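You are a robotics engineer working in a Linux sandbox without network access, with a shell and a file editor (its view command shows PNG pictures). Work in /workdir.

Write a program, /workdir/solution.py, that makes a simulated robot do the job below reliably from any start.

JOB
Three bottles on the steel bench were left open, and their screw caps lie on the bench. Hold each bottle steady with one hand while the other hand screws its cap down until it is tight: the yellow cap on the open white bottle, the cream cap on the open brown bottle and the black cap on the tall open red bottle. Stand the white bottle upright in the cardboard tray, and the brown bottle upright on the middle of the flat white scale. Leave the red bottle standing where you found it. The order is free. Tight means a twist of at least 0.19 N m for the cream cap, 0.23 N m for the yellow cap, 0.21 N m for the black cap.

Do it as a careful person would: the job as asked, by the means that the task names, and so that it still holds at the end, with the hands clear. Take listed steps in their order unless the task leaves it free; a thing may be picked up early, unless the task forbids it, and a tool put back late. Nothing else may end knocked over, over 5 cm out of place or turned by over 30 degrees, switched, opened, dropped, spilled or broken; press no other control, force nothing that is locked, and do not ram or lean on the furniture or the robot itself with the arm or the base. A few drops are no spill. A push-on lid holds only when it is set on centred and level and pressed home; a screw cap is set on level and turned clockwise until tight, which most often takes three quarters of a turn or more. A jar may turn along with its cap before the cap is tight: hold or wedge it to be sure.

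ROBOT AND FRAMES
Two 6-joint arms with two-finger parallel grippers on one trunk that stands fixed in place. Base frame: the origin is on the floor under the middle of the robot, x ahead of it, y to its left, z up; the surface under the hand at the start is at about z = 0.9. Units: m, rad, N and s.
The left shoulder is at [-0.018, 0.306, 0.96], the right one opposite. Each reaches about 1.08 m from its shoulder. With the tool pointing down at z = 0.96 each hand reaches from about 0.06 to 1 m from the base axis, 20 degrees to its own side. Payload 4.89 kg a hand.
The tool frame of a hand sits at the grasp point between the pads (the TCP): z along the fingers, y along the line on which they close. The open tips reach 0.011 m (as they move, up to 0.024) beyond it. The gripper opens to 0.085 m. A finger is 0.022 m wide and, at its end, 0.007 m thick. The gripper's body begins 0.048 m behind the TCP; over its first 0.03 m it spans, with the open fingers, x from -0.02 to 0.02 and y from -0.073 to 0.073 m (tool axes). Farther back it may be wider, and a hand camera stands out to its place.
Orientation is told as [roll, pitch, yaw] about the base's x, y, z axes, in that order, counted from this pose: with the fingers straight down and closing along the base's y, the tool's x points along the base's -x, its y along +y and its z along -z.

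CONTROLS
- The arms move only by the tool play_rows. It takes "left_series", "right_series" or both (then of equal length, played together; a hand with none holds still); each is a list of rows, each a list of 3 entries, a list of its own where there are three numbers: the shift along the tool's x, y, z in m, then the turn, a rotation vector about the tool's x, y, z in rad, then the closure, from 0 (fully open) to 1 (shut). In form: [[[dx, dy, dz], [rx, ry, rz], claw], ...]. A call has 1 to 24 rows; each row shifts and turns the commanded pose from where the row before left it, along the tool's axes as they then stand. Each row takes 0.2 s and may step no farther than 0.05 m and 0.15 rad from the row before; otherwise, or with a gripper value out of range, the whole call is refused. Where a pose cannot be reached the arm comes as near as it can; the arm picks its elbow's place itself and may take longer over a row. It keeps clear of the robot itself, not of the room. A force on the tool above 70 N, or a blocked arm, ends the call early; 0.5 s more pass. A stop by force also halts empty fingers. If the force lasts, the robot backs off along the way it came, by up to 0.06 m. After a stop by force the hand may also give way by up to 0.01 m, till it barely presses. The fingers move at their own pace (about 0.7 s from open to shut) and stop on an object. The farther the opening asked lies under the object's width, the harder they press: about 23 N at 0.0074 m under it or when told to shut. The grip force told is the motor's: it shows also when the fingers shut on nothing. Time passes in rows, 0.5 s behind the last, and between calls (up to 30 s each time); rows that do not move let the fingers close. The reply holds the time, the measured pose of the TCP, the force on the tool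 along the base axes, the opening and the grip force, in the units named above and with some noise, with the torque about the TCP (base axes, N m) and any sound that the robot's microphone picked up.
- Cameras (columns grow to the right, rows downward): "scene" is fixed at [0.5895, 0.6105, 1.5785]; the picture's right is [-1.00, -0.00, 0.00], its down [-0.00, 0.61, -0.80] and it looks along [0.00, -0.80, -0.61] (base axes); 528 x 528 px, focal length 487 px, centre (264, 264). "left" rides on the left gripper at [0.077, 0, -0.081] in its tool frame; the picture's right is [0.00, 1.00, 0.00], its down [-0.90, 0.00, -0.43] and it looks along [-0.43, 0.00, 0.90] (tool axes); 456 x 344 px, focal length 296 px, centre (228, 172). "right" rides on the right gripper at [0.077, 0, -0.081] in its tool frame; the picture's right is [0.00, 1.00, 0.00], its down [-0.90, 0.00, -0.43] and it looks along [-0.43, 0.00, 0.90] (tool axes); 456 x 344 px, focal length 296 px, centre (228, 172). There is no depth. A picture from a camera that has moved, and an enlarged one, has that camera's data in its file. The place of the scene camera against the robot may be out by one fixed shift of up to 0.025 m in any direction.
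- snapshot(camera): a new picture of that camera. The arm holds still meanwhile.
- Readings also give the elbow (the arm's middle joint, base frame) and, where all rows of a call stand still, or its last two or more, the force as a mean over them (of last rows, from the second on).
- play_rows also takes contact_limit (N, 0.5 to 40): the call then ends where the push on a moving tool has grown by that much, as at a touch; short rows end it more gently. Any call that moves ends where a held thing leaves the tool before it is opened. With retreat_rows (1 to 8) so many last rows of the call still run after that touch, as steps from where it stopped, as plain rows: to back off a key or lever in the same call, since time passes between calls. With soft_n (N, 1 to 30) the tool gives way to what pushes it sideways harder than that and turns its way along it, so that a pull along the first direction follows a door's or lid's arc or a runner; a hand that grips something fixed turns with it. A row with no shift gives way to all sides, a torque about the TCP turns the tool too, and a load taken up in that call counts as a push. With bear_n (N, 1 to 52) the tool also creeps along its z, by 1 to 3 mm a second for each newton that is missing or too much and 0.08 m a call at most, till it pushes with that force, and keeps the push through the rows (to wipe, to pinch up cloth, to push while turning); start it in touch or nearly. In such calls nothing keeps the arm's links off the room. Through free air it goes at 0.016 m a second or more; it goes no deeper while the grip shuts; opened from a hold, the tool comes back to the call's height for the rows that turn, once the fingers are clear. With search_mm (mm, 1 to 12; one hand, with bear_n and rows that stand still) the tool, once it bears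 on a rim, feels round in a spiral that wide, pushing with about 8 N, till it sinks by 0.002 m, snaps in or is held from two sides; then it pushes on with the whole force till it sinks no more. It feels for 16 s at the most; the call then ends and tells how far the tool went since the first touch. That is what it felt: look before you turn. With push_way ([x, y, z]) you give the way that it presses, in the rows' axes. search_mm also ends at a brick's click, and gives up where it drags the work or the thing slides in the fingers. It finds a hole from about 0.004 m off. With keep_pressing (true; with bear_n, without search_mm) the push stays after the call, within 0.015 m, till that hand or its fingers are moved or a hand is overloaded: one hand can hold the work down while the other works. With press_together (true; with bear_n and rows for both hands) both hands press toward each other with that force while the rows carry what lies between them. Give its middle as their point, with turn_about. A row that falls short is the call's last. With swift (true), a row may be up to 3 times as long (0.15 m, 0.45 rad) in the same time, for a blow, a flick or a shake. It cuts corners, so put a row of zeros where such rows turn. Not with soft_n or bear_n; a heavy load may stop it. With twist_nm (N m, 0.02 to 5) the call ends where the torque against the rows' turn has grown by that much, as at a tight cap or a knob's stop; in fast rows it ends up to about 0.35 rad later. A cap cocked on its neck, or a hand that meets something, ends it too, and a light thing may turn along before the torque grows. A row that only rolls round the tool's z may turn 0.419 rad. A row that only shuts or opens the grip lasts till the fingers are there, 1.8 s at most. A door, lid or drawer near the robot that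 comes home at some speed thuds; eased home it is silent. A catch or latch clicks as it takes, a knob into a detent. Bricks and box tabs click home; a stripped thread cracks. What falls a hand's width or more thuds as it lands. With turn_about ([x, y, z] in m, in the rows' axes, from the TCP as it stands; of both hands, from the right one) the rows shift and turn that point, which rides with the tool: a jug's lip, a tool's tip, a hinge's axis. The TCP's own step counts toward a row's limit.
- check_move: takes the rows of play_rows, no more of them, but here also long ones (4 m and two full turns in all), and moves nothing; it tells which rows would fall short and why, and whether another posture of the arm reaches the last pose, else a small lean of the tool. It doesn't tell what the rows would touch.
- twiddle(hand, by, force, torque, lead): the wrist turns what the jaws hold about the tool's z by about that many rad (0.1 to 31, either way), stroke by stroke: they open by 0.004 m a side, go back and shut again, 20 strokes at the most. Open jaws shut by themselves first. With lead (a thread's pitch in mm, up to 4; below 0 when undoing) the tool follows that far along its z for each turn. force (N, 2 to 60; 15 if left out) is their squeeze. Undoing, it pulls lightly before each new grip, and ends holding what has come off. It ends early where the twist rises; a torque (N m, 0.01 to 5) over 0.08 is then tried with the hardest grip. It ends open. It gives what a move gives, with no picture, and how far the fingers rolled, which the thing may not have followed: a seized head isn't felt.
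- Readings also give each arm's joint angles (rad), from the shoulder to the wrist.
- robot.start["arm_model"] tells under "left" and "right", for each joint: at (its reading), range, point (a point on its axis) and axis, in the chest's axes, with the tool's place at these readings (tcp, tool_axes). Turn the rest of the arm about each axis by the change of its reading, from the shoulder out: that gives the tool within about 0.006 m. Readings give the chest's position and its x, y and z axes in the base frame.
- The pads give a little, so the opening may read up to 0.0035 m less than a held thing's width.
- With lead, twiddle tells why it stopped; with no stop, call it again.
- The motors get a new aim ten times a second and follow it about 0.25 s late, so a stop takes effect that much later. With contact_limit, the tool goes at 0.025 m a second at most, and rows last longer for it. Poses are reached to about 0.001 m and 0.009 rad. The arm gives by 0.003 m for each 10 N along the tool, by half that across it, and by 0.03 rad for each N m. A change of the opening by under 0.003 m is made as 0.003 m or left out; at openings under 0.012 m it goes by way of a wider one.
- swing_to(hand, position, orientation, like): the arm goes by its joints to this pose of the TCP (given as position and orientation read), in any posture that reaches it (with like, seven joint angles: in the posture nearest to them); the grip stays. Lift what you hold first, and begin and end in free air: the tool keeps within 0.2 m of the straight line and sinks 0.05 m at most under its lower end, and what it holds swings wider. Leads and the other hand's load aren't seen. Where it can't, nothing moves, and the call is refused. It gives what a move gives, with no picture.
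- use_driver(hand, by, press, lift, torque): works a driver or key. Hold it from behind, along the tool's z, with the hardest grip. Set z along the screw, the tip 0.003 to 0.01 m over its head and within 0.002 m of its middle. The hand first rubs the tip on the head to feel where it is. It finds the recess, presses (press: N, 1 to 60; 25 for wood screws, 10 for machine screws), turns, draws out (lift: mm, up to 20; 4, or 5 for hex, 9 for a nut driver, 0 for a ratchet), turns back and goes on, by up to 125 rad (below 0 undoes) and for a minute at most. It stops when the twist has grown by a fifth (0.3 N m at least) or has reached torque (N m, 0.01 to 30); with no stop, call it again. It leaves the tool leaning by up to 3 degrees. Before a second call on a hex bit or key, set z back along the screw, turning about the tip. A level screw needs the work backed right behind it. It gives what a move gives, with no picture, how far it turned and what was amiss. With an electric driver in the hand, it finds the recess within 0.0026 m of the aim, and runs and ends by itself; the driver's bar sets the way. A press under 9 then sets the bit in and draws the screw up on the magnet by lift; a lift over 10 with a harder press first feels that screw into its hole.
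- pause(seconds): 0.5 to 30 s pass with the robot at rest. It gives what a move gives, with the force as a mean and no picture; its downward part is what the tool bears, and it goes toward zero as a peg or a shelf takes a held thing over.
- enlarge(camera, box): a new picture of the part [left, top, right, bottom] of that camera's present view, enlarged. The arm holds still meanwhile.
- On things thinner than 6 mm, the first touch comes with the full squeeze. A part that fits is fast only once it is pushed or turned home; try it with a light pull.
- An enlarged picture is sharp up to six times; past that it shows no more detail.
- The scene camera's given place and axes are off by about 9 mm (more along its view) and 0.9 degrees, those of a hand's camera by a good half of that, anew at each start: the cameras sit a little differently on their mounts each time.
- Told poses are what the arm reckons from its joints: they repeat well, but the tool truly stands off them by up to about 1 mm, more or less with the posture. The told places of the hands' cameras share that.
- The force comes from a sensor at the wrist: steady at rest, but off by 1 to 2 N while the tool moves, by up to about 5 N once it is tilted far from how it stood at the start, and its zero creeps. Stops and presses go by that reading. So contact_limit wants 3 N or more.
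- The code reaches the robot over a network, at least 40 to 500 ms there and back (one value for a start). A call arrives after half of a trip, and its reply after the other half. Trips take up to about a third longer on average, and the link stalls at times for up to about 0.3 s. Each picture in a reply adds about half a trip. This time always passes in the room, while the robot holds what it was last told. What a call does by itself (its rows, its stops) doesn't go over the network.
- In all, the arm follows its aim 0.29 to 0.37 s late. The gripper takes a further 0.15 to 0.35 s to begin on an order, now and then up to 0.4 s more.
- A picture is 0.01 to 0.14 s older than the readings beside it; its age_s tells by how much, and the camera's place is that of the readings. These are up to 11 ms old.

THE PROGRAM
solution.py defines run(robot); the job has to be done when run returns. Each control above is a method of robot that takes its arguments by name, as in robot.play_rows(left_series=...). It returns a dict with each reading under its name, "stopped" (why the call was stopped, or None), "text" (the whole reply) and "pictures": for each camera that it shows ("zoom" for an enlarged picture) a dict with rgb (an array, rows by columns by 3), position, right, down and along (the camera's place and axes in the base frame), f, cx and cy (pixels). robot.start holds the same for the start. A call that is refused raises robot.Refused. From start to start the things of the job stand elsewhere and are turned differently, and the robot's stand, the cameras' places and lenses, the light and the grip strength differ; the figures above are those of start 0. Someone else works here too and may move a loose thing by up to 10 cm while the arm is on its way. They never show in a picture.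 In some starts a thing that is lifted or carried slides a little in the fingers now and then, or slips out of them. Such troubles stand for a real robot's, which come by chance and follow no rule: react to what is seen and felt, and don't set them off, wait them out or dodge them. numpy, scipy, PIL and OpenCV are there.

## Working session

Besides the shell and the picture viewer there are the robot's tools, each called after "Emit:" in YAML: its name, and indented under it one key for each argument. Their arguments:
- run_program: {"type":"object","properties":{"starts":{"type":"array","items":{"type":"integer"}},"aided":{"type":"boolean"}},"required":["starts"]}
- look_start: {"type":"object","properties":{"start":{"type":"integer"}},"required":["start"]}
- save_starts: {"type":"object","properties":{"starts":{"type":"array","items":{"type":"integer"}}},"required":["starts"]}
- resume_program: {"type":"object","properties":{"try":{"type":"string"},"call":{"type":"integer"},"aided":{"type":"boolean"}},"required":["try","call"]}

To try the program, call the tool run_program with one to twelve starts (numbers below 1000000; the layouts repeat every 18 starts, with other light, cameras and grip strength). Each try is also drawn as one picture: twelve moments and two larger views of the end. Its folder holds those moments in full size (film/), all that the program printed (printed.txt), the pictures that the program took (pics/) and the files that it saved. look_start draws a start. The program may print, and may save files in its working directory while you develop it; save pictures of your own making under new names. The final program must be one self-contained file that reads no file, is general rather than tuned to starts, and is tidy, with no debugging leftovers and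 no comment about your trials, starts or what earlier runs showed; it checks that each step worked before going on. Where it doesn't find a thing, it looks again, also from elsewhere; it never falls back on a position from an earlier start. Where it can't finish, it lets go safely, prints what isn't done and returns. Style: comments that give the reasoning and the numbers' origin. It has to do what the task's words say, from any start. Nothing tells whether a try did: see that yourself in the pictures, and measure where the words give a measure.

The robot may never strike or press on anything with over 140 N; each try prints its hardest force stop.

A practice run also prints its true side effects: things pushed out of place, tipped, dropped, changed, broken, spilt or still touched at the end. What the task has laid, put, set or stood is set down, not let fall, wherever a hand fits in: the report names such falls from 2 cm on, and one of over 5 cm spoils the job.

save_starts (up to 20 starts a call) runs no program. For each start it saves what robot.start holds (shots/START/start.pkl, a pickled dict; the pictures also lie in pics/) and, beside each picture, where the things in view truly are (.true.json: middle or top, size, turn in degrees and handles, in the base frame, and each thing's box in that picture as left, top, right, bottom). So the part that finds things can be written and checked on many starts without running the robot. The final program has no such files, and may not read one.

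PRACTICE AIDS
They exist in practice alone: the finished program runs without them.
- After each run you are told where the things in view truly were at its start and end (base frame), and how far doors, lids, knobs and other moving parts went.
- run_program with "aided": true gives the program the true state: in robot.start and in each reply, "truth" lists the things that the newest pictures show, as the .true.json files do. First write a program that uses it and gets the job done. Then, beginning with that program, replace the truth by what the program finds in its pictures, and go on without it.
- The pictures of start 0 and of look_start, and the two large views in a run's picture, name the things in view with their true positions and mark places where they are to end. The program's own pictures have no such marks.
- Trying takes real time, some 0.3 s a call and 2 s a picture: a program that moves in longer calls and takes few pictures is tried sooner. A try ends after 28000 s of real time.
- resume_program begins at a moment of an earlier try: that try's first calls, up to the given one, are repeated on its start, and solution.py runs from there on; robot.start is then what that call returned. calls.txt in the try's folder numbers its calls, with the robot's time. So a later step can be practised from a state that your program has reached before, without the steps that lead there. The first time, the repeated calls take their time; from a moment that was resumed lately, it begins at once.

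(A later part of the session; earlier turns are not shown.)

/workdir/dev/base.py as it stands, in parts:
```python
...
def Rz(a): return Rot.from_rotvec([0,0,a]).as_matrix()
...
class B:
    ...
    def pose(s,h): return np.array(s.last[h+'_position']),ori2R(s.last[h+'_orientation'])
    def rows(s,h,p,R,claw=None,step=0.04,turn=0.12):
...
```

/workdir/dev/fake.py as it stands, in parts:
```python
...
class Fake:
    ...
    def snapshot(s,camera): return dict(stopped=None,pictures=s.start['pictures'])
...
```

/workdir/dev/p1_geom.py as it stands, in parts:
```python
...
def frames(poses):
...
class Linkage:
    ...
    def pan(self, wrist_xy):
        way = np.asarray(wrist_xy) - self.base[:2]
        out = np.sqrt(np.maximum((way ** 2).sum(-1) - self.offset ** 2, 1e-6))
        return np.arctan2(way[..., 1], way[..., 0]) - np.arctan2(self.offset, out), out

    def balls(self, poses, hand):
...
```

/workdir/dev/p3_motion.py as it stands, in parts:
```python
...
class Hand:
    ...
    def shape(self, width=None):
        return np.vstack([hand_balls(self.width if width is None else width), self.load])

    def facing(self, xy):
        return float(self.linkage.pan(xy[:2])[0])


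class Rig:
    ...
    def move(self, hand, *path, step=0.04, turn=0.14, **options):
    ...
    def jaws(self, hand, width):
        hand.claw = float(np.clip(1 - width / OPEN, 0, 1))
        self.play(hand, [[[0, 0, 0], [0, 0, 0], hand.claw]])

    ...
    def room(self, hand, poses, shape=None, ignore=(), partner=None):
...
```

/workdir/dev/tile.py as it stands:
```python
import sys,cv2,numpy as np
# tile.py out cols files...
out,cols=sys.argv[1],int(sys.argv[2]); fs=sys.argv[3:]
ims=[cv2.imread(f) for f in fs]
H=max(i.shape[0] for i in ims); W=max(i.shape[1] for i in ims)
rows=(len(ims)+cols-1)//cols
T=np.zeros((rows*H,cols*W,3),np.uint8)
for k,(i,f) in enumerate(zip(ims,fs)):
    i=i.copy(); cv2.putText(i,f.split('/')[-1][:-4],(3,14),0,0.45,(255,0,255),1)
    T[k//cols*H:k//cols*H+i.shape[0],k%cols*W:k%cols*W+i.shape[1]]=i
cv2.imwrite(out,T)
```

Emit:
run_program:
  starts: [0,3,5]
  aided: true

```text
start 0: the program crashed; ended at 313 s after 131 calls; force stops 0; side effects: pine tipped; scale was pushed out of place; picture: runs/007_start0/film.png
truly, at the start (base frame, m): fabric whitener bottle middle [0.675, 0.013, 0.998], turned 55.0 degrees; pine disinfectant bottle middle [0.687, -0.186, 0.992], turned -127.0 degrees; red floor cleaner bottle middle [0.693, -0.373, 1.033], turned -14.0 degrees; display tray top [0.896, 0.031, 0.904], turned 139.0 degrees; kitchen scale pan top [0.895, -0.26, 0.918], turned -90.0 degrees; black cap middle [0.53, -0.33, 0.914], turned -90.0 degrees; cream cap middle [0.55, -0.13, 0.909], turned -90.0 degrees; yellow cap middle [0.55, 0.09, 0.911], turned -90.0 degrees
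truly, at the end (base frame, m): fabric whitener bottle middle [0.895, 0.029, 1.002], turned 67.0 degrees; pine disinfectant bottle middle [0.832, -0.122, 0.998], turned -151.0 degrees; red floor cleaner bottle middle [0.693, -0.373, 1.033], turned -14.0 degrees; display tray top [0.896, 0.031, 0.904], turned 139.0 degrees; cream cap middle [0.831, -0.096, 1.081], turned -24.0 degrees; yellow cap middle [0.895, 0.029, 1.094], turned -21.0 degrees; kitchen scale middle [0.877, -0.26, 0.909], turned -90.0 degrees; cardboard display tray middle [0.896, 0.031, 0.927], turned 139.0 degrees; kitchen scale tare button middle [0.791, -0.315, 0.919], slid to -0.0 (shut 0.0, open 0.002); black cap middle [0.53, -0.33, 0.914], turned -90.0 degrees
truly, parts that move: kitchen scale tare button slides from 0 (shut) to 2 (open) mm: -0 at the start, -0 to -0 on the way, -0 at the end
5438,  1.012     , -0.54124878,  1.09955743]), array([ 0.6854288 , -0.18345438,  1.081     , -0.54124878,  1.09955743]), array([ 0.8510287 , -0.14178361,  1.081     , -0.90241757,  1.09955743]), array([ 0.89342009, -0.25744973,  1.081     , -1.01615634,  1.09955743]), array([ 0.89342009, -0.25744973,  1.03      , -1.01615634,  1.09955743])])
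lifted brown -3.4 0.068
  held brown rel [2.6, -1.3, -20.0] tilt 0 w 0.068
TRUTH MOVED cream [0.688, -0.184, -0.017, 0.239] [0.834, -0.149, -0.332, 0.238] 0 hands [0.381, 0.421, 1.299, 0.0, -0.003] [0.832, -0.147, 1.08, -0.859, 1.096]
setback: the right hand fell short (None)
  held brown rel [1.3, -1.2, -19.3] tilt 0 w 0.068
TRUTH MOVED brown [0.833, -0.148, -2.513, 0.068] [0.833, -0.127, -2.635, 0.001] 14 hands [0.306, 0.421, 1.308, 0.0, -0.003] [0.831, -0.146, 1.082, -0.86, 1.094]
TRUTH MOVED cream [0.834, -0.149, -0.332, 0.238] [0.833, -0.107, -0.436, 0.172] 14 hands [0.306, 0.421, 1.308, 0.0, -0.003] [0.831, -0.146, 1.082, -0.86, 1.094]
TRUTH MOVED cream [0.833, -0.107, -0.436, 0.172] [0.827, -0.097, -0.401, 0.166] 17 hands [0.306, 0.421, 1.308, 0.0, -0.003] [0.825, -0.136, 1.081, -0.866, 1.098]
Traceback (most recent call last):
  File "solution.py", line 805, in work
    self.carry(name, None)
    ~~~~~~~~~~^^^^^^^^^^^^
  File "solution.py", line 767, in carry
    self.move(hand, path[2], step=0.02, turn=0.1)
    ~~~~~~~~~^^^^^^^^^^^^^^^^^^^^^^^^^^^^^^^^^^^^
  File "solution.py", line 237, in move
    raise Setback(f"the {hand.name} hand fell short ({stopped})")
<run_path>.Setback: the right hand fell short (None)

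During handling of the above exception, another exception occurred:

Traceback (most recent call last):
  File "solution.py", line 820, in run
    Job(robot).work()
    ~~~~~~~~~~~~~~~^^
  File "solution.py", line 812, in work
    self.recover()
    ~~~~~~~~~~~~^^
  File "solution.py", line 793, in recover
    self.let_go(hand)
    ~~~~~~~~~~~^^^^^^
  File "solution.py", line 520, in let_go
    self.move(hand, shifted(hand.pose, up=0.01, back=0.075), step=0.02)
    ~~~~~~~~~^^^^^^^^^^^^^^^^^^^^^^^^^^^^^^^^^^^^^^^^^^^^^^^^^^^^^^^^^^
  File "solution.py", line 237, in move
    raise Setback(f"the {hand.name} hand fell short ({stopped})")
<run_path>.Setback: the right hand fell short (None)

start 3: the program crashed; ended at 54 s after 26 calls; force stops 0; side effects: whitener/cap is still touched; picture: runs/007_start3/film.png
truly, at the start (base frame, m): fabric whitener bottle middle [0.703, 0.061, 0.998], turned 10.0 degrees; pine disinfectant bottle middle [0.666, -0.048, 0.992], turned 67.0 degrees; red floor cleaner bottle middle [0.627, -0.193, 1.033], turned 37.0 degrees; display tray top [0.917, 0.196, 0.904], turned 132.0 degrees; kitchen scale pan top [0.913, -0.16, 0.918], turned -90.0 degrees; black cap middle [0.48, -0.23, 0.914], turned -90.0 degrees; cream cap middle [0.5, -0.03, 0.909], turned -90.0 degrees; yellow cap middle [0.5, 0.19, 0.911], turned -90.0 degrees
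truly, at the end (base frame, m): fabric whitener bottle middle [0.703, 0.061, 0.998], turned 10.0 degrees; pine disinfectant bottle middle [0.666, -0.048, 0.992], turned 67.0 degrees; red floor cleaner bottle middle [0.627, -0.193, 1.033], turned 37.0 degrees; display tray top [0.917, 0.196, 0.904], turned 132.0 degrees; kitchen scale pan top [0.913, -0.16, 0.918], turned -90.0 degrees; yellow cap middle [0.703, 0.062, 1.185], turned -106.0 degrees; cream cap middle [0.5, -0.03, 0.909], turned -90.0 degrees; kitchen scale tare button middle [0.809, -0.215, 0.919], slid to -0.0 (shut 0.0, open 0.002); cardboard display tray middle [0.917, 0.196, 0.927], turned 132.0 degrees; kitchen scale middle [0.895, -0.16, 0.909], turned -90.0 degrees
truly, parts that move: kitchen scale tare button slides from 0 (shut) to 2 (open) mm: -0 at the start, -0 to -0 on the way, -0 at the end
survey {'white': [0.703, 0.061, 0.175, 0.0], 'brown': [0.666, -0.048, 1.169, 0.0], 'red': [0.627, -0.193, 0.646, 0.0], 'tray': [0.917, 0.196, 2.304, 0.0], 'scale': [0.913, -0.16, 0.0, 0.0], 'black': [0.48, -0.23, -1.571, 0.0], 'cream': [0.5, -0.03, -1.571, 0.0], 'yellow': [0.5, 0.19, -1.571, 0.0]}
  held yellow rel [-0.2, -0.4, -16.1] tilt 0 w 0.03
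setback: the right hand fell short (None)
  held yellow rel [-0.1, -0.8, -16.2] tilt 0 w 0.03
Traceback (most recent call last):
  File "solution.py", line 803, in work
    self.cap_bottle(name)
    ~~~~~~~~~~~~~~~^^^^^^
  File "solution.py", line 663, in cap_bottle
    self.hold(capper, name)
    ~~~~~~~~~^^^^^^^^^^^^^^
  File "solution.py", line 589, in hold
    self.travel(holder, shifted(hold_pose(name, place, yaw), back=0.07))
    ~~~~~~~~~~~^^^^^^^^^^^^^^^^^^^^^^^^^^^^^^^^^^^^^^^^^^^^^^^^^^^^^^^^^
  File "solution.py", line 296, in travel
    self.move(hand, *paths[int(np.argmin(costs))][1:])
    ~~~~~~~~~^^^^^^^^^^^^^^^^^^^^^^^^^^^^^^^^^^^^^^^^^
  File "solution.py", line 237, in move
    raise Setback(f"the {hand.name} hand fell short ({stopped})")
<run_path>.Setback: the right hand fell short (None)

During handling of the above exception, another exception occurred:

Traceback (most recent call last):
  File "solution.py", line 820, in run
    Job(robot).work()
    ~~~~~~~~~~~~~~~^^
  File "solution.py", line 812, in work
    self.recover()
    ~~~~~~~~~~~~^^
  File "solution.py", line 791, in recover
    self.put_cap(hand, spot, self.cap_grips(hand, hand.holds, spot, 0.0)[0][3], 0.0)
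    ~~~~~~~~~~~~^^^^^^^^^^^^^^^^^^^^^^^^^^^^^^^^^^^^^^^^^^^^^^^^^^^^^^^^^^^^^^^^^^^^
  File "solution.py", line 498, in put_cap
    self.travel(hand, shifted(down, up=0.012))
    ~~~~~~~~~~~^^^^^^^^^^^^^^^^^^^^^^^^^^^^^^^
  File "solution.py", line 295, in travel
    raise Setback(f"the {hand.name} hand has no clear way")
<run_path>.Setback: the left hand has no clear way

start 5: the program ran to its end; ended at 409 s after 195 calls; force stops 0; side effects: none; picture: runs/007_start5/film.png
truly, at the start (base frame, m): fabric whitener bottle middle [0.643, 0.059, 0.998], turned 115.0 degrees; pine disinfectant bottle middle [0.569, -0.08, 0.992], turned -90.0 degrees; red floor cleaner bottle middle [0.569, -0.28, 1.033], turned 0.0 degrees; display tray top [0.86, 0.103, 0.904], turned 147.0 degrees; kitchen scale pan top [0.807, -0.21, 0.918], turned -90.0 degrees; yellow cap middle [0.5, 0.14, 0.911], turned -90.0 degrees; black cap middle [0.48, -0.28, 0.914], turned -90.0 degrees; cream cap middle [0.5, -0.08, 0.909], turned -90.0 degrees
truly, at the end (base frame, m): fabric whitener bottle middle [0.86, 0.101, 1.002], turned 132.0 degrees; pine disinfectant bottle middle [0.807, -0.211, 1.01], turned -89.0 degrees; red floor cleaner bottle middle [0.569, -0.282, 1.033], turned -1.0 degrees; display tray top [0.86, 0.103, 0.904], turned 147.0 degrees; kitchen scale pan top [0.807, -0.21, 0.918], turned -90.0 degrees; black cap middle [0.569, -0.282, 1.156], turned -50.0 degrees; cream cap middle [0.807, -0.211, 1.097], turned 33.0 degrees; yellow cap middle [0.86, 0.101, 1.094], turned 34.0 degrees; kitchen scale tare button middle [0.703, -0.265, 0.919], slid to -0.0 (shut 0.0, open 0.002)
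truly, parts that move: kitchen scale tare button slides from 0 (shut) to 2 (open) mm: -0 at the start, -0 to -0 on the way, -0 at the end; price checker switch turns from 8 (shut) to -8 (open) degrees: -8 at the start, -8 to -8 on the way, -8 at the end
03, 0.191, 0.576, 0.249] [0.86, 0.102, 0.593, 0.248] 0 hands [0.858, 0.105, 1.106, -0.917, 1.096] [0.38, -0.421, 1.3, 0.002, 0.0]
over white -3.7 0.066
  held white rel [1.6, -3.3, -38.2] tilt 0 w 0.066
down white True [-0.18, -0.685, -1.3, 0.461, 3.449] -2.5
  held cream rel [-0.8, -0.6, -18.5] tilt 0 w 0.03
  held cream rel [-0.5, -1.6, -18.5] tilt 0 w 0.03
  held cream rel [1.3, -0.7, -18.3] tilt 0 w 0.03
touch brown True [0.0, 0.1, 0.2, -6.255, -5.0] [-0.4, 0.0, 1.3]
search stopped in row 3 (right hand): it sank and bears again, or is held fro [-1.3, 1.7, -10.3, -6.263, 3.0] [-0.44, -1.09, 7.07]
stroke 4.796 -2.7 0.04 [0.3, -2.4, 4.4] None
stroke 7.537 -5.7 -0.17 [-0.1, -0.3, 0.7] stopped in row 16 (right hand): the torque grew by the amount asked; t
twists [0.13, 0.2, 0.22, 0.27, 0.28, 0.28, 0.35] 7.887 -5.9
carry plan brown 0.816 left (Grip(height=0.112, lean=np.float64(1.0995574287564276), width=0.067), [array([ 0.56767208, -0.0783099 ,  1.012     , -1.11225748,  1.09955743]), array([ 0.56767208, -0.0783099 ,  1.081     , -1.11225748,  1.09955743]), array([ 0.73803132, -0.01981333,  1.081     , -1.18543036,  1.09955743]), array([ 0.80560354, -0.20734483,  1.081     , -1.08661248,  1.09955743]), array([ 0.80560354, -0.20734483,  1.03      , -1.08661248,  1.09955743])])
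lifted brown -5.0 0.068
  held brown rel [1.4, -3.3, -18.2] tilt 0 w 0.068
TRUTH MOVED cream [0.569, -0.082, 0.559, 0.24] [0.739, -0.025, 0.489, 0.24] 1 hands [0.739, -0.021, 1.082, -1.191, 1.096] [0.38, -0.42, 1.3, 0.004, -0.003]
via brown -4.5 0.068
  held brown rel [1.2, -4.1, -19.1] tilt 1 w 0.068
TRUTH MOVED cream [0.739, -0.025, 0.489, 0.24] [0.806, -0.21, 0.593, 0.239] 0 hands [0.805, -0.207, 1.08, -1.087, 1.103] [0.379, -0.42, 1.299, 0.002, -0.003]
over brown -4.5 0.068
  held brown rel [1.4, -3.8, -18.3] tilt 0 w 0.068
down brown True [0.396, -0.255, -0.9, -0.162, -3.545] -2.5
  held black rel [0.8, -1.1, -13.5] tilt 0 w 0.036
  held black rel [-0.1, -0.8, -13.5] tilt 0 w 0.036
  held black rel [0.5, -0.5, -13.0] tilt 0 w 0.036
touch red True [0.0, 0.5, -19.7, 2.988, -1.0] [-0.1, -1.4, 1.1]
stroke 4.802 -2.8 0.03 [-0.4, 0.2, 5.1] None
stroke 7.523 -6.4 -0.18 [0.0, 1.5, 1.1] stopped in row 16 (right hand): the torque grew by the amount asked; t
twists [0.16, 0.23, 0.27, 0.31] 7.723 -6.5
survey {'white': [0.86, 0.101, 2.304, 0.004], 'brown': [0.807, -0.211, -1.553, 0.018], 'red': [0.569, -0.282, -0.017, 0.0], 'tray': [0.86, 0.103, 2.566, 0.0], 'scale': [0.807, -0.21, 0.0, 0.0]}
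```

```bash
cd /workdir; tail -9 runs/007_start3/calls.txt; tail -12 runs/007_start0/calls.txt; grep -v "^TRUTH\|^carry\|^survey\|held" runs/007_start0/printed.txt | cut -c1-160| head -20; cd runs; python3 ../dev/tile.py ../dev/t.png 2 007_start3/film/$(ls 007_start3/film | sort | tail -3 | head -1) 007_start0/film/$(ls 007_start0/film | sort | tail -3 | head -1); ls 007_start3/film
```

```text
18 38.9 s play_rows
19 40.4 s play_rows
20 41.4 s play_rows
21 45.7 s play_rows
22 46.0 s snapshot
23 51.3 s play_rows
24 51.7 s snapshot
25 52.2 s snapshot
26 53.5 s play_rows
120 296.4 s snapshot
121 298.7 s play_rows
122 301.1 s play_rows
123 303.4 s play_rows
124 303.7 s snapshot
125 306.6 s play_rows
126 306.9 s snapshot
127 307.3 s snapshot
128 308.6 s play_rows
129 310.3 s play_rows
130 312.1 s play_rows
131 313.2 s play_rows
touch white True [-0.2, 0.3, -0.1, 1.901, -2.0] [0.0, -1.2, 0.1]
search None [6.0, 1.1, -12.8, -0.018, 9.001] [-0.14, -1.71, 7.74]
stroke 4.794 -5.4 0.03 [-1.0, 1.1, 3.9] None
stroke 7.374 -8.4 -0.17 [-0.1, -1.0, 0.8] stopped in row 15 (left hand): the torque grew by the amount asked; th
twists [0.15, 0.19, 0.23, 0.27, 0.28, 0.33] 7.674 -8.5
lifted white -4.1 0.064
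via white -4.0 0.064
over white -3.7 0.064
down white True [-0.091, -1.489, 0.1, -3.091, -1.886] -1.0
touch brown True [0.0, 0.4, 0.1, 1.385, -2.0] [0.8, 0.2, 1.1]
stroke 4.798 -2.7 0.02 [-0.1, -1.5, 3.5] None
stroke 7.526 -5.8 -0.18 [1.0, 1.1, 0.9] stopped in row 16 (right hand): the torque grew by the amount asked; t
twists [0.17, 0.14, 0.25, 0.27, 0.26, 0.32] 7.826 -5.8
lifted brown -3.4 0.068
setback: the right hand fell short (None)
Traceback (most recent call last):
  File "solution.py", line 805, in work
    self.carry(name, None)
    ~~~~~~~~~~^^^^^^^^^^^^
  File "solution.py", line 767, in carry
00_0s.png
01_6s.png
02_14s.png
03_14s.png
04_21s.png
05_27s.png
06_33s.png
07_39s.png
08_46s.png
09_46s.png
10_51s.png
11_54s.png
```

```bash
cd /workdir; cp solution.py dev/aided1.py; cat dev/base.py > solution.py; cat >> solution.py <<'E'
def run(robot):
    print(robot.start['text'])
    b=B(robot); b.last=robot.pause(seconds=0.5)
    p,R=b.pose('right')
    for d in ([0.03,-0.05,0],[-0.03,0.03,0],[0,0,-0.05],[0,0,0.05]):
        print(d,robot.check_move(right_series=b.rows('right',p+d,R))['text'])
    print(robot.check_move(right_series=b.rows('right',p,Rz(-0.1)@R))['text'])
    robot.snapshot(camera='scene')
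E
```

```text
(no output)
```

Emit:
resume_program:
  try: "007_start3"
  call: 23
  aided: true

```text
start 3: the program ran to its end; ended at 55 s after 7 calls; force stops 0; side effects: whitener/cap is still touched; picture: runs/008_start3/film.png
truly, at the start (base frame, m): fabric whitener bottle middle [0.703, 0.061, 0.998], turned 10.0 degrees; pine disinfectant bottle middle [0.666, -0.048, 0.992], turned 67.0 degrees; red floor cleaner bottle middle [0.627, -0.193, 1.033], turned 37.0 degrees; display tray top [0.917, 0.196, 0.904], turned 132.0 degrees; kitchen scale pan top [0.913, -0.16, 0.918], turned -90.0 degrees; black cap middle [0.48, -0.23, 0.914], turned -90.0 degrees; cream cap middle [0.5, -0.03, 0.909], turned -90.0 degrees; yellow cap middle [0.5, 0.19, 0.911], turned -90.0 degrees
truly, at the end (base frame, m): fabric whitener bottle middle [0.703, 0.061, 0.998], turned 10.0 degrees; pine disinfectant bottle middle [0.666, -0.048, 0.992], turned 67.0 degrees; red floor cleaner bottle middle [0.627, -0.193, 1.033], turned 37.0 degrees; display tray top [0.917, 0.196, 0.904], turned 132.0 degrees; kitchen scale pan top [0.913, -0.16, 0.918], turned -90.0 degrees; yellow cap middle [0.704, 0.061, 1.155], turned -106.0 degrees; cream cap middle [0.5, -0.03, 0.909], turned -90.0 degrees; black cap middle [0.48, -0.23, 0.914], turned -90.0 degrees; kitchen scale tare button middle [0.809, -0.215, 0.919], slid to -0.0 (shut 0.0, open 0.002); cardboard display tray middle [0.917, 0.196, 0.927], turned 132.0 degrees; top bench drawer middle [0.54, 0.257, 0.744], slid to 0.0 (shut 0.0, open 0.4); kitchen scale middle [0.895, -0.16, 0.909], turned -90.0 degrees
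truly, parts that move: kitchen scale tare button slides from 0 (shut) to 2 (open) mm: -0 at the start, -0 to -0 on the way, -0 at the end; top bench drawer slides from 0 (shut) to 400 (open) mm: 0 at the start, 0 to 0 on the way, 0 at the end; middle bench drawer slides from 0 (shut) to 400 (open) mm: 0 at the start, 0 to 0 on the way, 0 at the end
time_s: 51.3
left_position: [0.7039, 0.0617, 1.1712]
left_orientation: [-0.002, 0.005, -0.321]
left_ft_force: [0.0, 0.3, 0.1]
left_moment: [-0.05, -0.02, 0.0]
left_gripper_width: 0.03
left_finger_force: 32.6
left_joint angles: [0.325, 0.627, 0.0, 0.66, 1.283, 1.569, 0.003]
left_elbow: [0.2939, 0.3339, 1.304]
right_position: [0.6155, 0.0501, 1.0201]
right_orientation: [-0.012, -1.028, -0.506]
right_ft_force: [-0.5, -0.3, -1.9]
right_moment: [-0.07, -0.24, 0.11]
right_gripper_width: 0.0851
right_finger_force: 0.0
right_joint angles: [0.794, 0.611, 0.0, 1.501, 2.51, 2.548, 1.094]
right_elbow: [0.2261, -0.2409, 1.3079]
right hand out of reach, approached as far as the arm can: row 16 (row 16: the arm would meet the robot's body; short by 0.025 m and 0.052 rad)
right joints allow a turn about the tool's z of: [1.92, -4.014]
chest position: [0.0002, 0.0002, 0.9599]
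chest axes: [[1.0, 0.0001, -0.0001], [-0.0001, 1.0, -0.0001], [0.0001, 0.0001, 1.0]]
[0.03, -0.05, 0] every row is in reach
[-0.03, 0.03, 0] right hand would fall short: row 1, 2 (row 1: the arm would meet the robot's body; short by 0.021 m and 0.0 rad; no clear posture reaches the last pose from here; it does with the tool turned by [-0.122, 0.07, -0.227] rad about the base axes)
[0, 0, -0.05] every row is in reach
[0, 0, 0.05] right hand would fall short: row 1, 2 (row 1: the arm would meet the robot's body; short by 0.014 m and 0.0 rad; no clear posture reaches the last pose from here; it does with the tool turned by [-0.122, 0.07, -0.227] rad about the base axes)
right hand would fall short: row 1 (row 1: the arm would meet the robot's body; short by 0.0 m and 0.105 rad; no clear posture reaches the last pose from here; it does with the tool turned by [-0.105, 0.07, -0.227] rad about the base axes)
```

```bash
cd /workdir; cat dev/p1_geom.py dev/p3_motion.py > solution.py; cat >> solution.py <<'E'
def rows_for(hand,poses):
    axes=frames(poses); axes[0]=hand.axes
    return [[(a.T @ (q[:3] - p[:3])).tolist(), Rotation.from_matrix(a.T @ b).as_rotvec().tolist(), hand.claw] for p, q, a, b in zip(poses, poses[1:], axes, axes[1:])]
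def selfgap(hand,pose):
    c,r,_=hand.linkage.balls(pose,hand.shape()); c=c[0]; n=len(r)-len(hand.shape())
    g=cdist(c[n:],c[:17])-r[n:,None]-r[None,:17]
    i,j=np.unravel_index(g.argmin(),g.shape); return round(g.min()*1e3),int(i),int(j)
def run(robot):
    rig=Rig(robot); L,R=rig.hands
    rig.move(L,np.array([0.3,0.6,1.3,0,0]))
    for hand,pos in ((R,[0.45,-0.42,1.25]),(R,[0.75,-0.42,1.25]),(L,[0.5,0.3,1.25])):
      if hand is L: rig.move(R,np.array([0.3,-0.6,1.3,0,0]))
      for lean in (0.35,0.62,0.96,1.13):
        rig.move(hand,np.array([*pos,hand.facing(np.array(pos)),lean]))
        for sgn in (-1,1):
            poses=np.array([hand.pose+[0,0,0,sgn*k*0.1,0] for k in range(25)])
            t=robot.check_move(**{hand.name+'_series':rows_for(hand,poses)})['text']
            k=int(t.split('row ')[1].split(',')[0].split(' ')[0]) if 'short' in t else None
            gaps=[selfgap(hand,p) for p in poses]
            print(hand.name,pos[0],lean,sgn,k,(gaps[k-1],gaps[k],round(poses[k][3]-hand.linkage.pan((poses[k][:3]-0.242*frames(poses[k])[:,2])[:2])[0],2), t.split('(')[1][:50]) if k else min(gaps))
    # hand against hand
    for yawc in (0,1.57,-1.57,2.4):
        rig.move(R,np.array([0.45,-0.05,1.25,0.0,1.134]))
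        rig.move(L,np.array([0.45,-0.05,1.5,yawc-0.5,0.]))if False else None
        rig.jaws(L,0.03); rig.jaws(R,0.066)
        rig.move(R,np.array([0.45,-0.05,1.15,0.0,1.134]))
        rig.move(L,np.array([0.45,-0.05,1.33,yawc-0.7,0.]))
        poses=np.array([L.pose+[0,0,-k*0.007,0,0] for k in range(25)])
        t=robot.check_move(left_series=rows_for(L,poses))['text']
        k=int(t.split('row ')[1].split(',')[0].split(' ')[0]) if 'short' in t else None
        print('pair',yawc,k,np.round(rig.room(L,poses[k-1:k+1])*1e3) if k else None,poses[k][2]-1.15 if k else None,t[:0])
        rig.move(L,np.array([0.45,0.2,1.33,0,0.]))
E
```

```text
(no output)
```

Emit:
run_program:
  starts: [11]
  aided: true

```text
start 11: the program ran to its end; ended at 84 s after 66 calls; force stops 0; side effects: none; picture: runs/009_start11/film.png
truly, at the start (base frame, m): fabric whitener bottle middle [0.74, 0.17, 0.998], turned -90.0 degrees; pine disinfectant bottle middle [0.74, -0.03, 0.992], turned -90.0 degrees; red floor cleaner bottle middle [0.74, -0.23, 1.033], turned 0.0 degrees; display tray top [0.96, 0.1, 0.904], turned 0.0 degrees; kitchen scale pan top [0.978, -0.16, 0.918], turned -90.0 degrees; black cap middle [0.58, -0.23, 0.914], turned -90.0 degrees; cream cap middle [0.6, -0.03, 0.909], turned -90.0 degrees
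truly, at the end (base frame, m): fabric whitener bottle middle [0.74, 0.17, 0.998], turned -90.0 degrees; pine disinfectant bottle middle [0.74, -0.03, 0.992], turned -90.0 degrees; red floor cleaner bottle middle [0.74, -0.23, 1.033], turned 0.0 degrees; display tray top [0.96, 0.1, 0.904], turned 0.0 degrees; kitchen scale pan top [0.978, -0.16, 0.918], turned -90.0 degrees; cream cap middle [0.6, -0.03, 0.909], turned -90.0 degrees; black cap middle [0.58, -0.23, 0.914], turned -90.0 degrees; yellow cap middle [0.6, 0.19, 0.911], turned -90.0 degrees
truly, parts that move: kitchen scale tare button slides from 0 (shut) to 2 (open) mm: -0 at the start, -0 to -0 on the way, -0 at the end
right 0.45 0.35 -1 None (75, 5, 15)
right 0.45 0.35 1 None (75, 8, 15)
right 0.45 0.62 -1 None (61, 14, 15)
right 0.45 0.62 1 None (69, 8, 15)
right 0.45 0.96 -1 None (32, 14, 15)
right 0.45 0.96 1 None (62, 8, 15)
right 0.45 1.13 -1 7 ((25, 11, 16), (16, 11, 16), np.float64(-1.25), "row 7: the arm would meet the robot's body; short ")
right 0.45 1.13 1 7 ((60, 8, 15), (59, 8, 15), np.float64(1.47), "row 7: the arm would meet the robot's body; short ")
right 0.75 0.35 -1 20 ((77, 6, 15), (77, 6, 15), np.float64(-2.1), 'row 20: joint 3 at its end ')
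right 0.75 0.35 1 23 ((78, 8, 15), (78, 8, 15), np.float64(2.38), 'row 23: joint 3 at its end ')
right 0.75 0.62 -1 18 ((61, 14, 15), (60, 14, 14), np.float64(-1.99), 'row 18: joint 3 at its end ')
right 0.75 0.62 1 21 ((72, 8, 15), (72, 8, 15), np.float64(2.26), 'row 21: joint 3 at its end ')
right 0.75 0.96 -1 18 ((34, 14, 14), (31, 14, 14), np.float64(-2.05), 'row 18: joint 3 at its end ')
right 0.75 0.96 1 20 ((66, 8, 15), (67, 8, 15), np.float64(2.24), 'row 20: joint 3 at its end ')
right 0.75 1.13 -1 9 ((28, 11, 16), (19, 11, 16), np.float64(-1.2), "row 9: the arm would meet the robot's body; short ")
right 0.75 1.13 1 20 ((64, 8, 15), (65, 8, 15), np.float64(2.25), 'row 20: joint 3 at its end ')
left 0.5 0.35 -1 None (75, 8, 15)
left 0.5 0.35 1 None (75, 5, 15)
left 0.5 0.62 -1 None (69, 8, 15)
left 0.5 0.62 1 None (61, 20, 15)
left 0.5 0.96 -1 None (62, 8, 15)
left 0.5 0.96 1 None (32, 20, 15)
left 0.5 1.13 -1 None (59, 8, 15)
left 0.5 1.13 1 8 ((23, 17, 16), (15, 17, 16), np.float64(1.27), "row 8: the arm would meet the robot's body; short ")
pair 0 None None None 
pair 1.57 None None None 
pair -1.57 None None None 
pair 2.4 None None None
```

```bash
cd /workdir && ls dev runs && wc -l dev/*.py && cat dev/p1_geom.py
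```

```text
dev:
aided1.py
base.py
fake.py
feas.py
layouts.py
m_left0.png
m_left1.png
m_right0.png
m_right1.png
m_scene0.png
m_scene1.png
m_scene2.png
mk.sh
montage.py
p1_geom.py
p3_motion.py
p3b_eyes_aided.py
p4_job.py
rect.py
t.png
t2.png
t3.png
tile.py

runs:
002_start0
003_start9
004_start0
005_start0
006_start0
007_start0
007_start3
007_start5
008_start3
009_start11
  820 dev/aided1.py
   48 dev/base.py
   43 dev/fake.py
   57 dev/feas.py
   16 dev/layouts.py
   12 dev/montage.py
  151 dev/p1_geom.py
  151 dev/p3_motion.py
   92 dev/p3b_eyes_aided.py
  426 dev/p4_job.py
   16 dev/rect.py
   11 dev/tile.py
 1843 total
import itertools
from collections import namedtuple

import cv2
import numpy as np
from scipy import ndimage, optimize
from scipy.spatial import ConvexHull
from scipy.spatial.distance import cdist
from scipy.spatial.transform import Rotation

BENCH = 0.9

Bottle = namedtuple("Bottle", "cap goal height neck half outline")
Cap = namedtuple("Cap", "radius height tight")
BOTTLES = {
    "white": Bottle("yellow", "tray", 0.197, 0.0122, (0.034, 0.034),
                    ((0.155, 0.034, 0.034), (0.175, 0.027, 0.027), (0.200, 0.015, 0.015))),
    "brown": Bottle("cream", "scale", 0.185, 0.012, (0.034, 0.034),
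                    ((0.142, 0.034, 0.034), (0.164, 0.028, 0.028), (0.188, 0.015, 0.015))),
    "red": Bottle("black", None, 0.266, 0.015, (0.056, 0.029),
                  ((0.195, 0.056, 0.029), (0.225, 0.049, 0.027), (0.238, 0.032, 0.022),
                   (0.269, 0.019, 0.019))),
}
CAPS = {"yellow": Cap(0.015, 0.022, 0.23), "cream": Cap(0.015, 0.019, 0.19),
        "black": Cap(0.0185, 0.028, 0.21)}
TRAY_HALF, TRAY_RIM, TRAY_FLOOR = (0.0825, 0.12), 0.055, 0.004
SCALE_HALF, SCALE_TOP, PAN_SHIFT = (0.11, 0.085), 0.018, 0.018
OPEN = 0.085
CAMERA = np.array([0.077, 0.0, -0.081])
FINGERS_DOWN = np.diag([-1.0, 1.0, -1.0])


def wrap(angle):
    return (angle + np.pi) % (2 * np.pi) - np.pi


def heading(yaw):
    return np.array([np.cos(yaw), np.sin(yaw)])


def frames(poses):
    poses = np.asarray(poses, float)
    cy, sy = np.cos(poses[..., 3]), np.sin(poses[..., 3])
    cl, sl = np.cos(poses[..., 4]), np.sin(poses[..., 4])
    x = np.stack([-cy * cl, -sy * cl, -sl], -1)
    y = np.stack([-sy, cy, 0 * cy], -1)
    z = np.stack([cy * sl, sy * sl, -cl], -1)
    return np.stack([x, y, z], -1)


def tip_reach(width):
    return float(np.interp(width, (0.0, 0.03, 0.045, 0.068, OPEN), (0.024, 0.0235, 0.022, 0.017, 0.011)))


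def hand_balls(width):
    half, tip = width / 2, tip_reach(width)
    balls = [(0, 0, -0.09, 0.03), (0.081, 0, -0.099, 0.021), (0.052, 0, -0.114, 0.012)]
    balls += [(0, 0, -back, 0.041) for back in np.arange(0.125, 0.28, 0.03)]
    for side in (-1, 1):
        balls += [(0, side * (half + 0.015), tip - 0.056, 0.018),
                  (0, side * (0.036 + 0.45 * half), -0.058, 0.019),
                  (0, side * (0.048 + 0.12 * half), -0.078, 0.02),
                  (0, side * 0.018, -0.068, 0.021),
                  (-0.041, side * 0.008, -0.096, 0.016), (-0.041, side * 0.008, -0.112, 0.016)]
    balls += [(0, side * (half + 0.004), tip - back, 0.011) for side in (-1, 1) for back in (0.011, 0.024, 0.037)]
    return np.array(balls)


BULKY = len(hand_balls(OPEN)) - 6


class Linkage:
    def __init__(self, model, chest):
        point, axis = np.array(model["point"]), np.array(model["axis"])
        tool_z = np.array(model["tool_axes"][2])
        across = axis[1]

        def apart(a, b, way):
            return np.linalg.norm(np.cross(point[a] - point[b], way))

        self.base = point[0] + chest
        self.upper, self.fore = apart(3, 1, across), apart(4, 3, across)
        self.offset = (point[5] - point[0]) @ across
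        self.wrist = apart(6, 5, tool_z)
        self.tool = (np.array(model["tcp"]) - point[5]) @ tool_z

    def pan(self, wrist_xy):
        way = np.asarray(wrist_xy) - self.base[:2]
        out = np.sqrt(np.maximum((way ** 2).sum(-1) - self.offset ** 2, 1e-6))
        return np.arctan2(way[..., 1], way[..., 0]) - np.arctan2(self.offset, out), out

    def balls(self, poses, hand):
        poses = np.atleast_2d(poses)
        axes = frames(poses)
        z = axes[:, :, 2]
        centre = poses[:, :3] - self.tool * z
        pan, out = self.pan(centre[:, :2])
        ahead = np.stack([np.cos(pan), np.sin(pan), 0 * pan], -1)
        across = np.stack([-np.sin(pan), np.cos(pan), 0 * pan], -1)
        link = np.cross(z, across)
        bend = np.linalg.norm(link, axis=1)
        link /= np.maximum(bend, 1e-6)[:, None]
        knee = centre - self.wrist * link
        wrist = knee - self.offset * across
        r, h = ((wrist - self.base) * ahead).sum(1), wrist[:, 2] - self.base[2]
        span = np.hypot(r, h)
        rise = np.arctan2(h, r) + np.arccos(np.clip(
            (self.upper ** 2 + span ** 2 - self.fore ** 2) / (2 * self.upper * span), -1, 1))
        elbow = self.base + self.upper * (np.cos(rise)[:, None] * ahead + np.outer(np.sin(rise), (0, 0, 1)))
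        roll = np.abs(poses[:, 3] - pan)
        slack = np.minimum.reduce([self.upper + self.fore - span, span - 0.2, out - 0.2,
                                   (bend - 0.3) * 0.3, (2.96 - roll) * 0.3])
        side = self.offset * across
        inward = np.sign(self.offset) * across
        parts = [(self.base + side + (elbow - self.base) * t, 0.062) for t in np.linspace(0.2, 1, 6)]
        parts += [(elbow + side / 2, 0.062), (elbow, 0.062)]
        parts += [(elbow + (wrist - elbow) * t, 0.045) for t in np.linspace(0.125, 1, 8)]
        parts += [(wrist - 0.025 * inward, 0.045), (wrist + side / 3, 0.043), (wrist + side * 2 / 3, 0.043)]
        parts += [(knee + link * t, 0.045) for t in (-0.025, 0.015, 0.055)]
        centres = np.concatenate([np.stack([p for p, _ in parts], 1),
                                  poses[:, None, :3] + np.einsum("nij,mj->nmi", axes, hand[:, :3])], 1)
        return centres, np.concatenate([[radius for _, radius in parts], hand[:, 3]]), slack


def prisms(name, place):
    x, y, yaw, foot = place
    if name in BOTTLES:
        return [(x, y, yaw, a, b, b if a == b else 0.02, foot + top) for top, a, b in BOTTLES[name].outline]
    if name in CAPS:
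        radius = CAPS[name].radius
        return [(x, y, yaw, radius, radius, radius, foot + CAPS[name].height)]
    if name == "scale":
        x, y = place[:2] - PAN_SHIFT * heading(yaw)
        return [(x, y, yaw, *SCALE_HALF, 0.02, SCALE_TOP + 0.003)]
    a, b = TRAY_HALF
    walls = [(*(place[:2] + side * a * heading(yaw)), yaw, 0.003, b) for side in (-1, 1)]
    walls += [(*(place[:2] + side * b * heading(yaw + np.pi / 2)), yaw, a, 0.003) for side in (-1, 1)]
    return [(*wall, 0.0, TRAY_RIM) for wall in walls]


def distance(points, solids):
    least = np.full(points.shape[:-1], 1.0)
    for x, y, yaw, a, b, corner, top in solids:
        dx, dy = points[..., 0] - x, points[..., 1] - y
        u = np.abs(dx * np.cos(yaw) + dy * np.sin(yaw)) - a + corner
        v = np.abs(dy * np.cos(yaw) - dx * np.sin(yaw)) - b + corner
        flat = np.hypot(np.maximum(u, 0), np.maximum(v, 0)) + np.minimum(np.maximum(u, v), 0) - corner
        high = points[..., 2] - BENCH - top
        least = np.minimum(least, np.hypot(np.maximum(flat, 0), np.maximum(high, 0))
                           + np.minimum(np.maximum(flat, high), 0))
    return least
```

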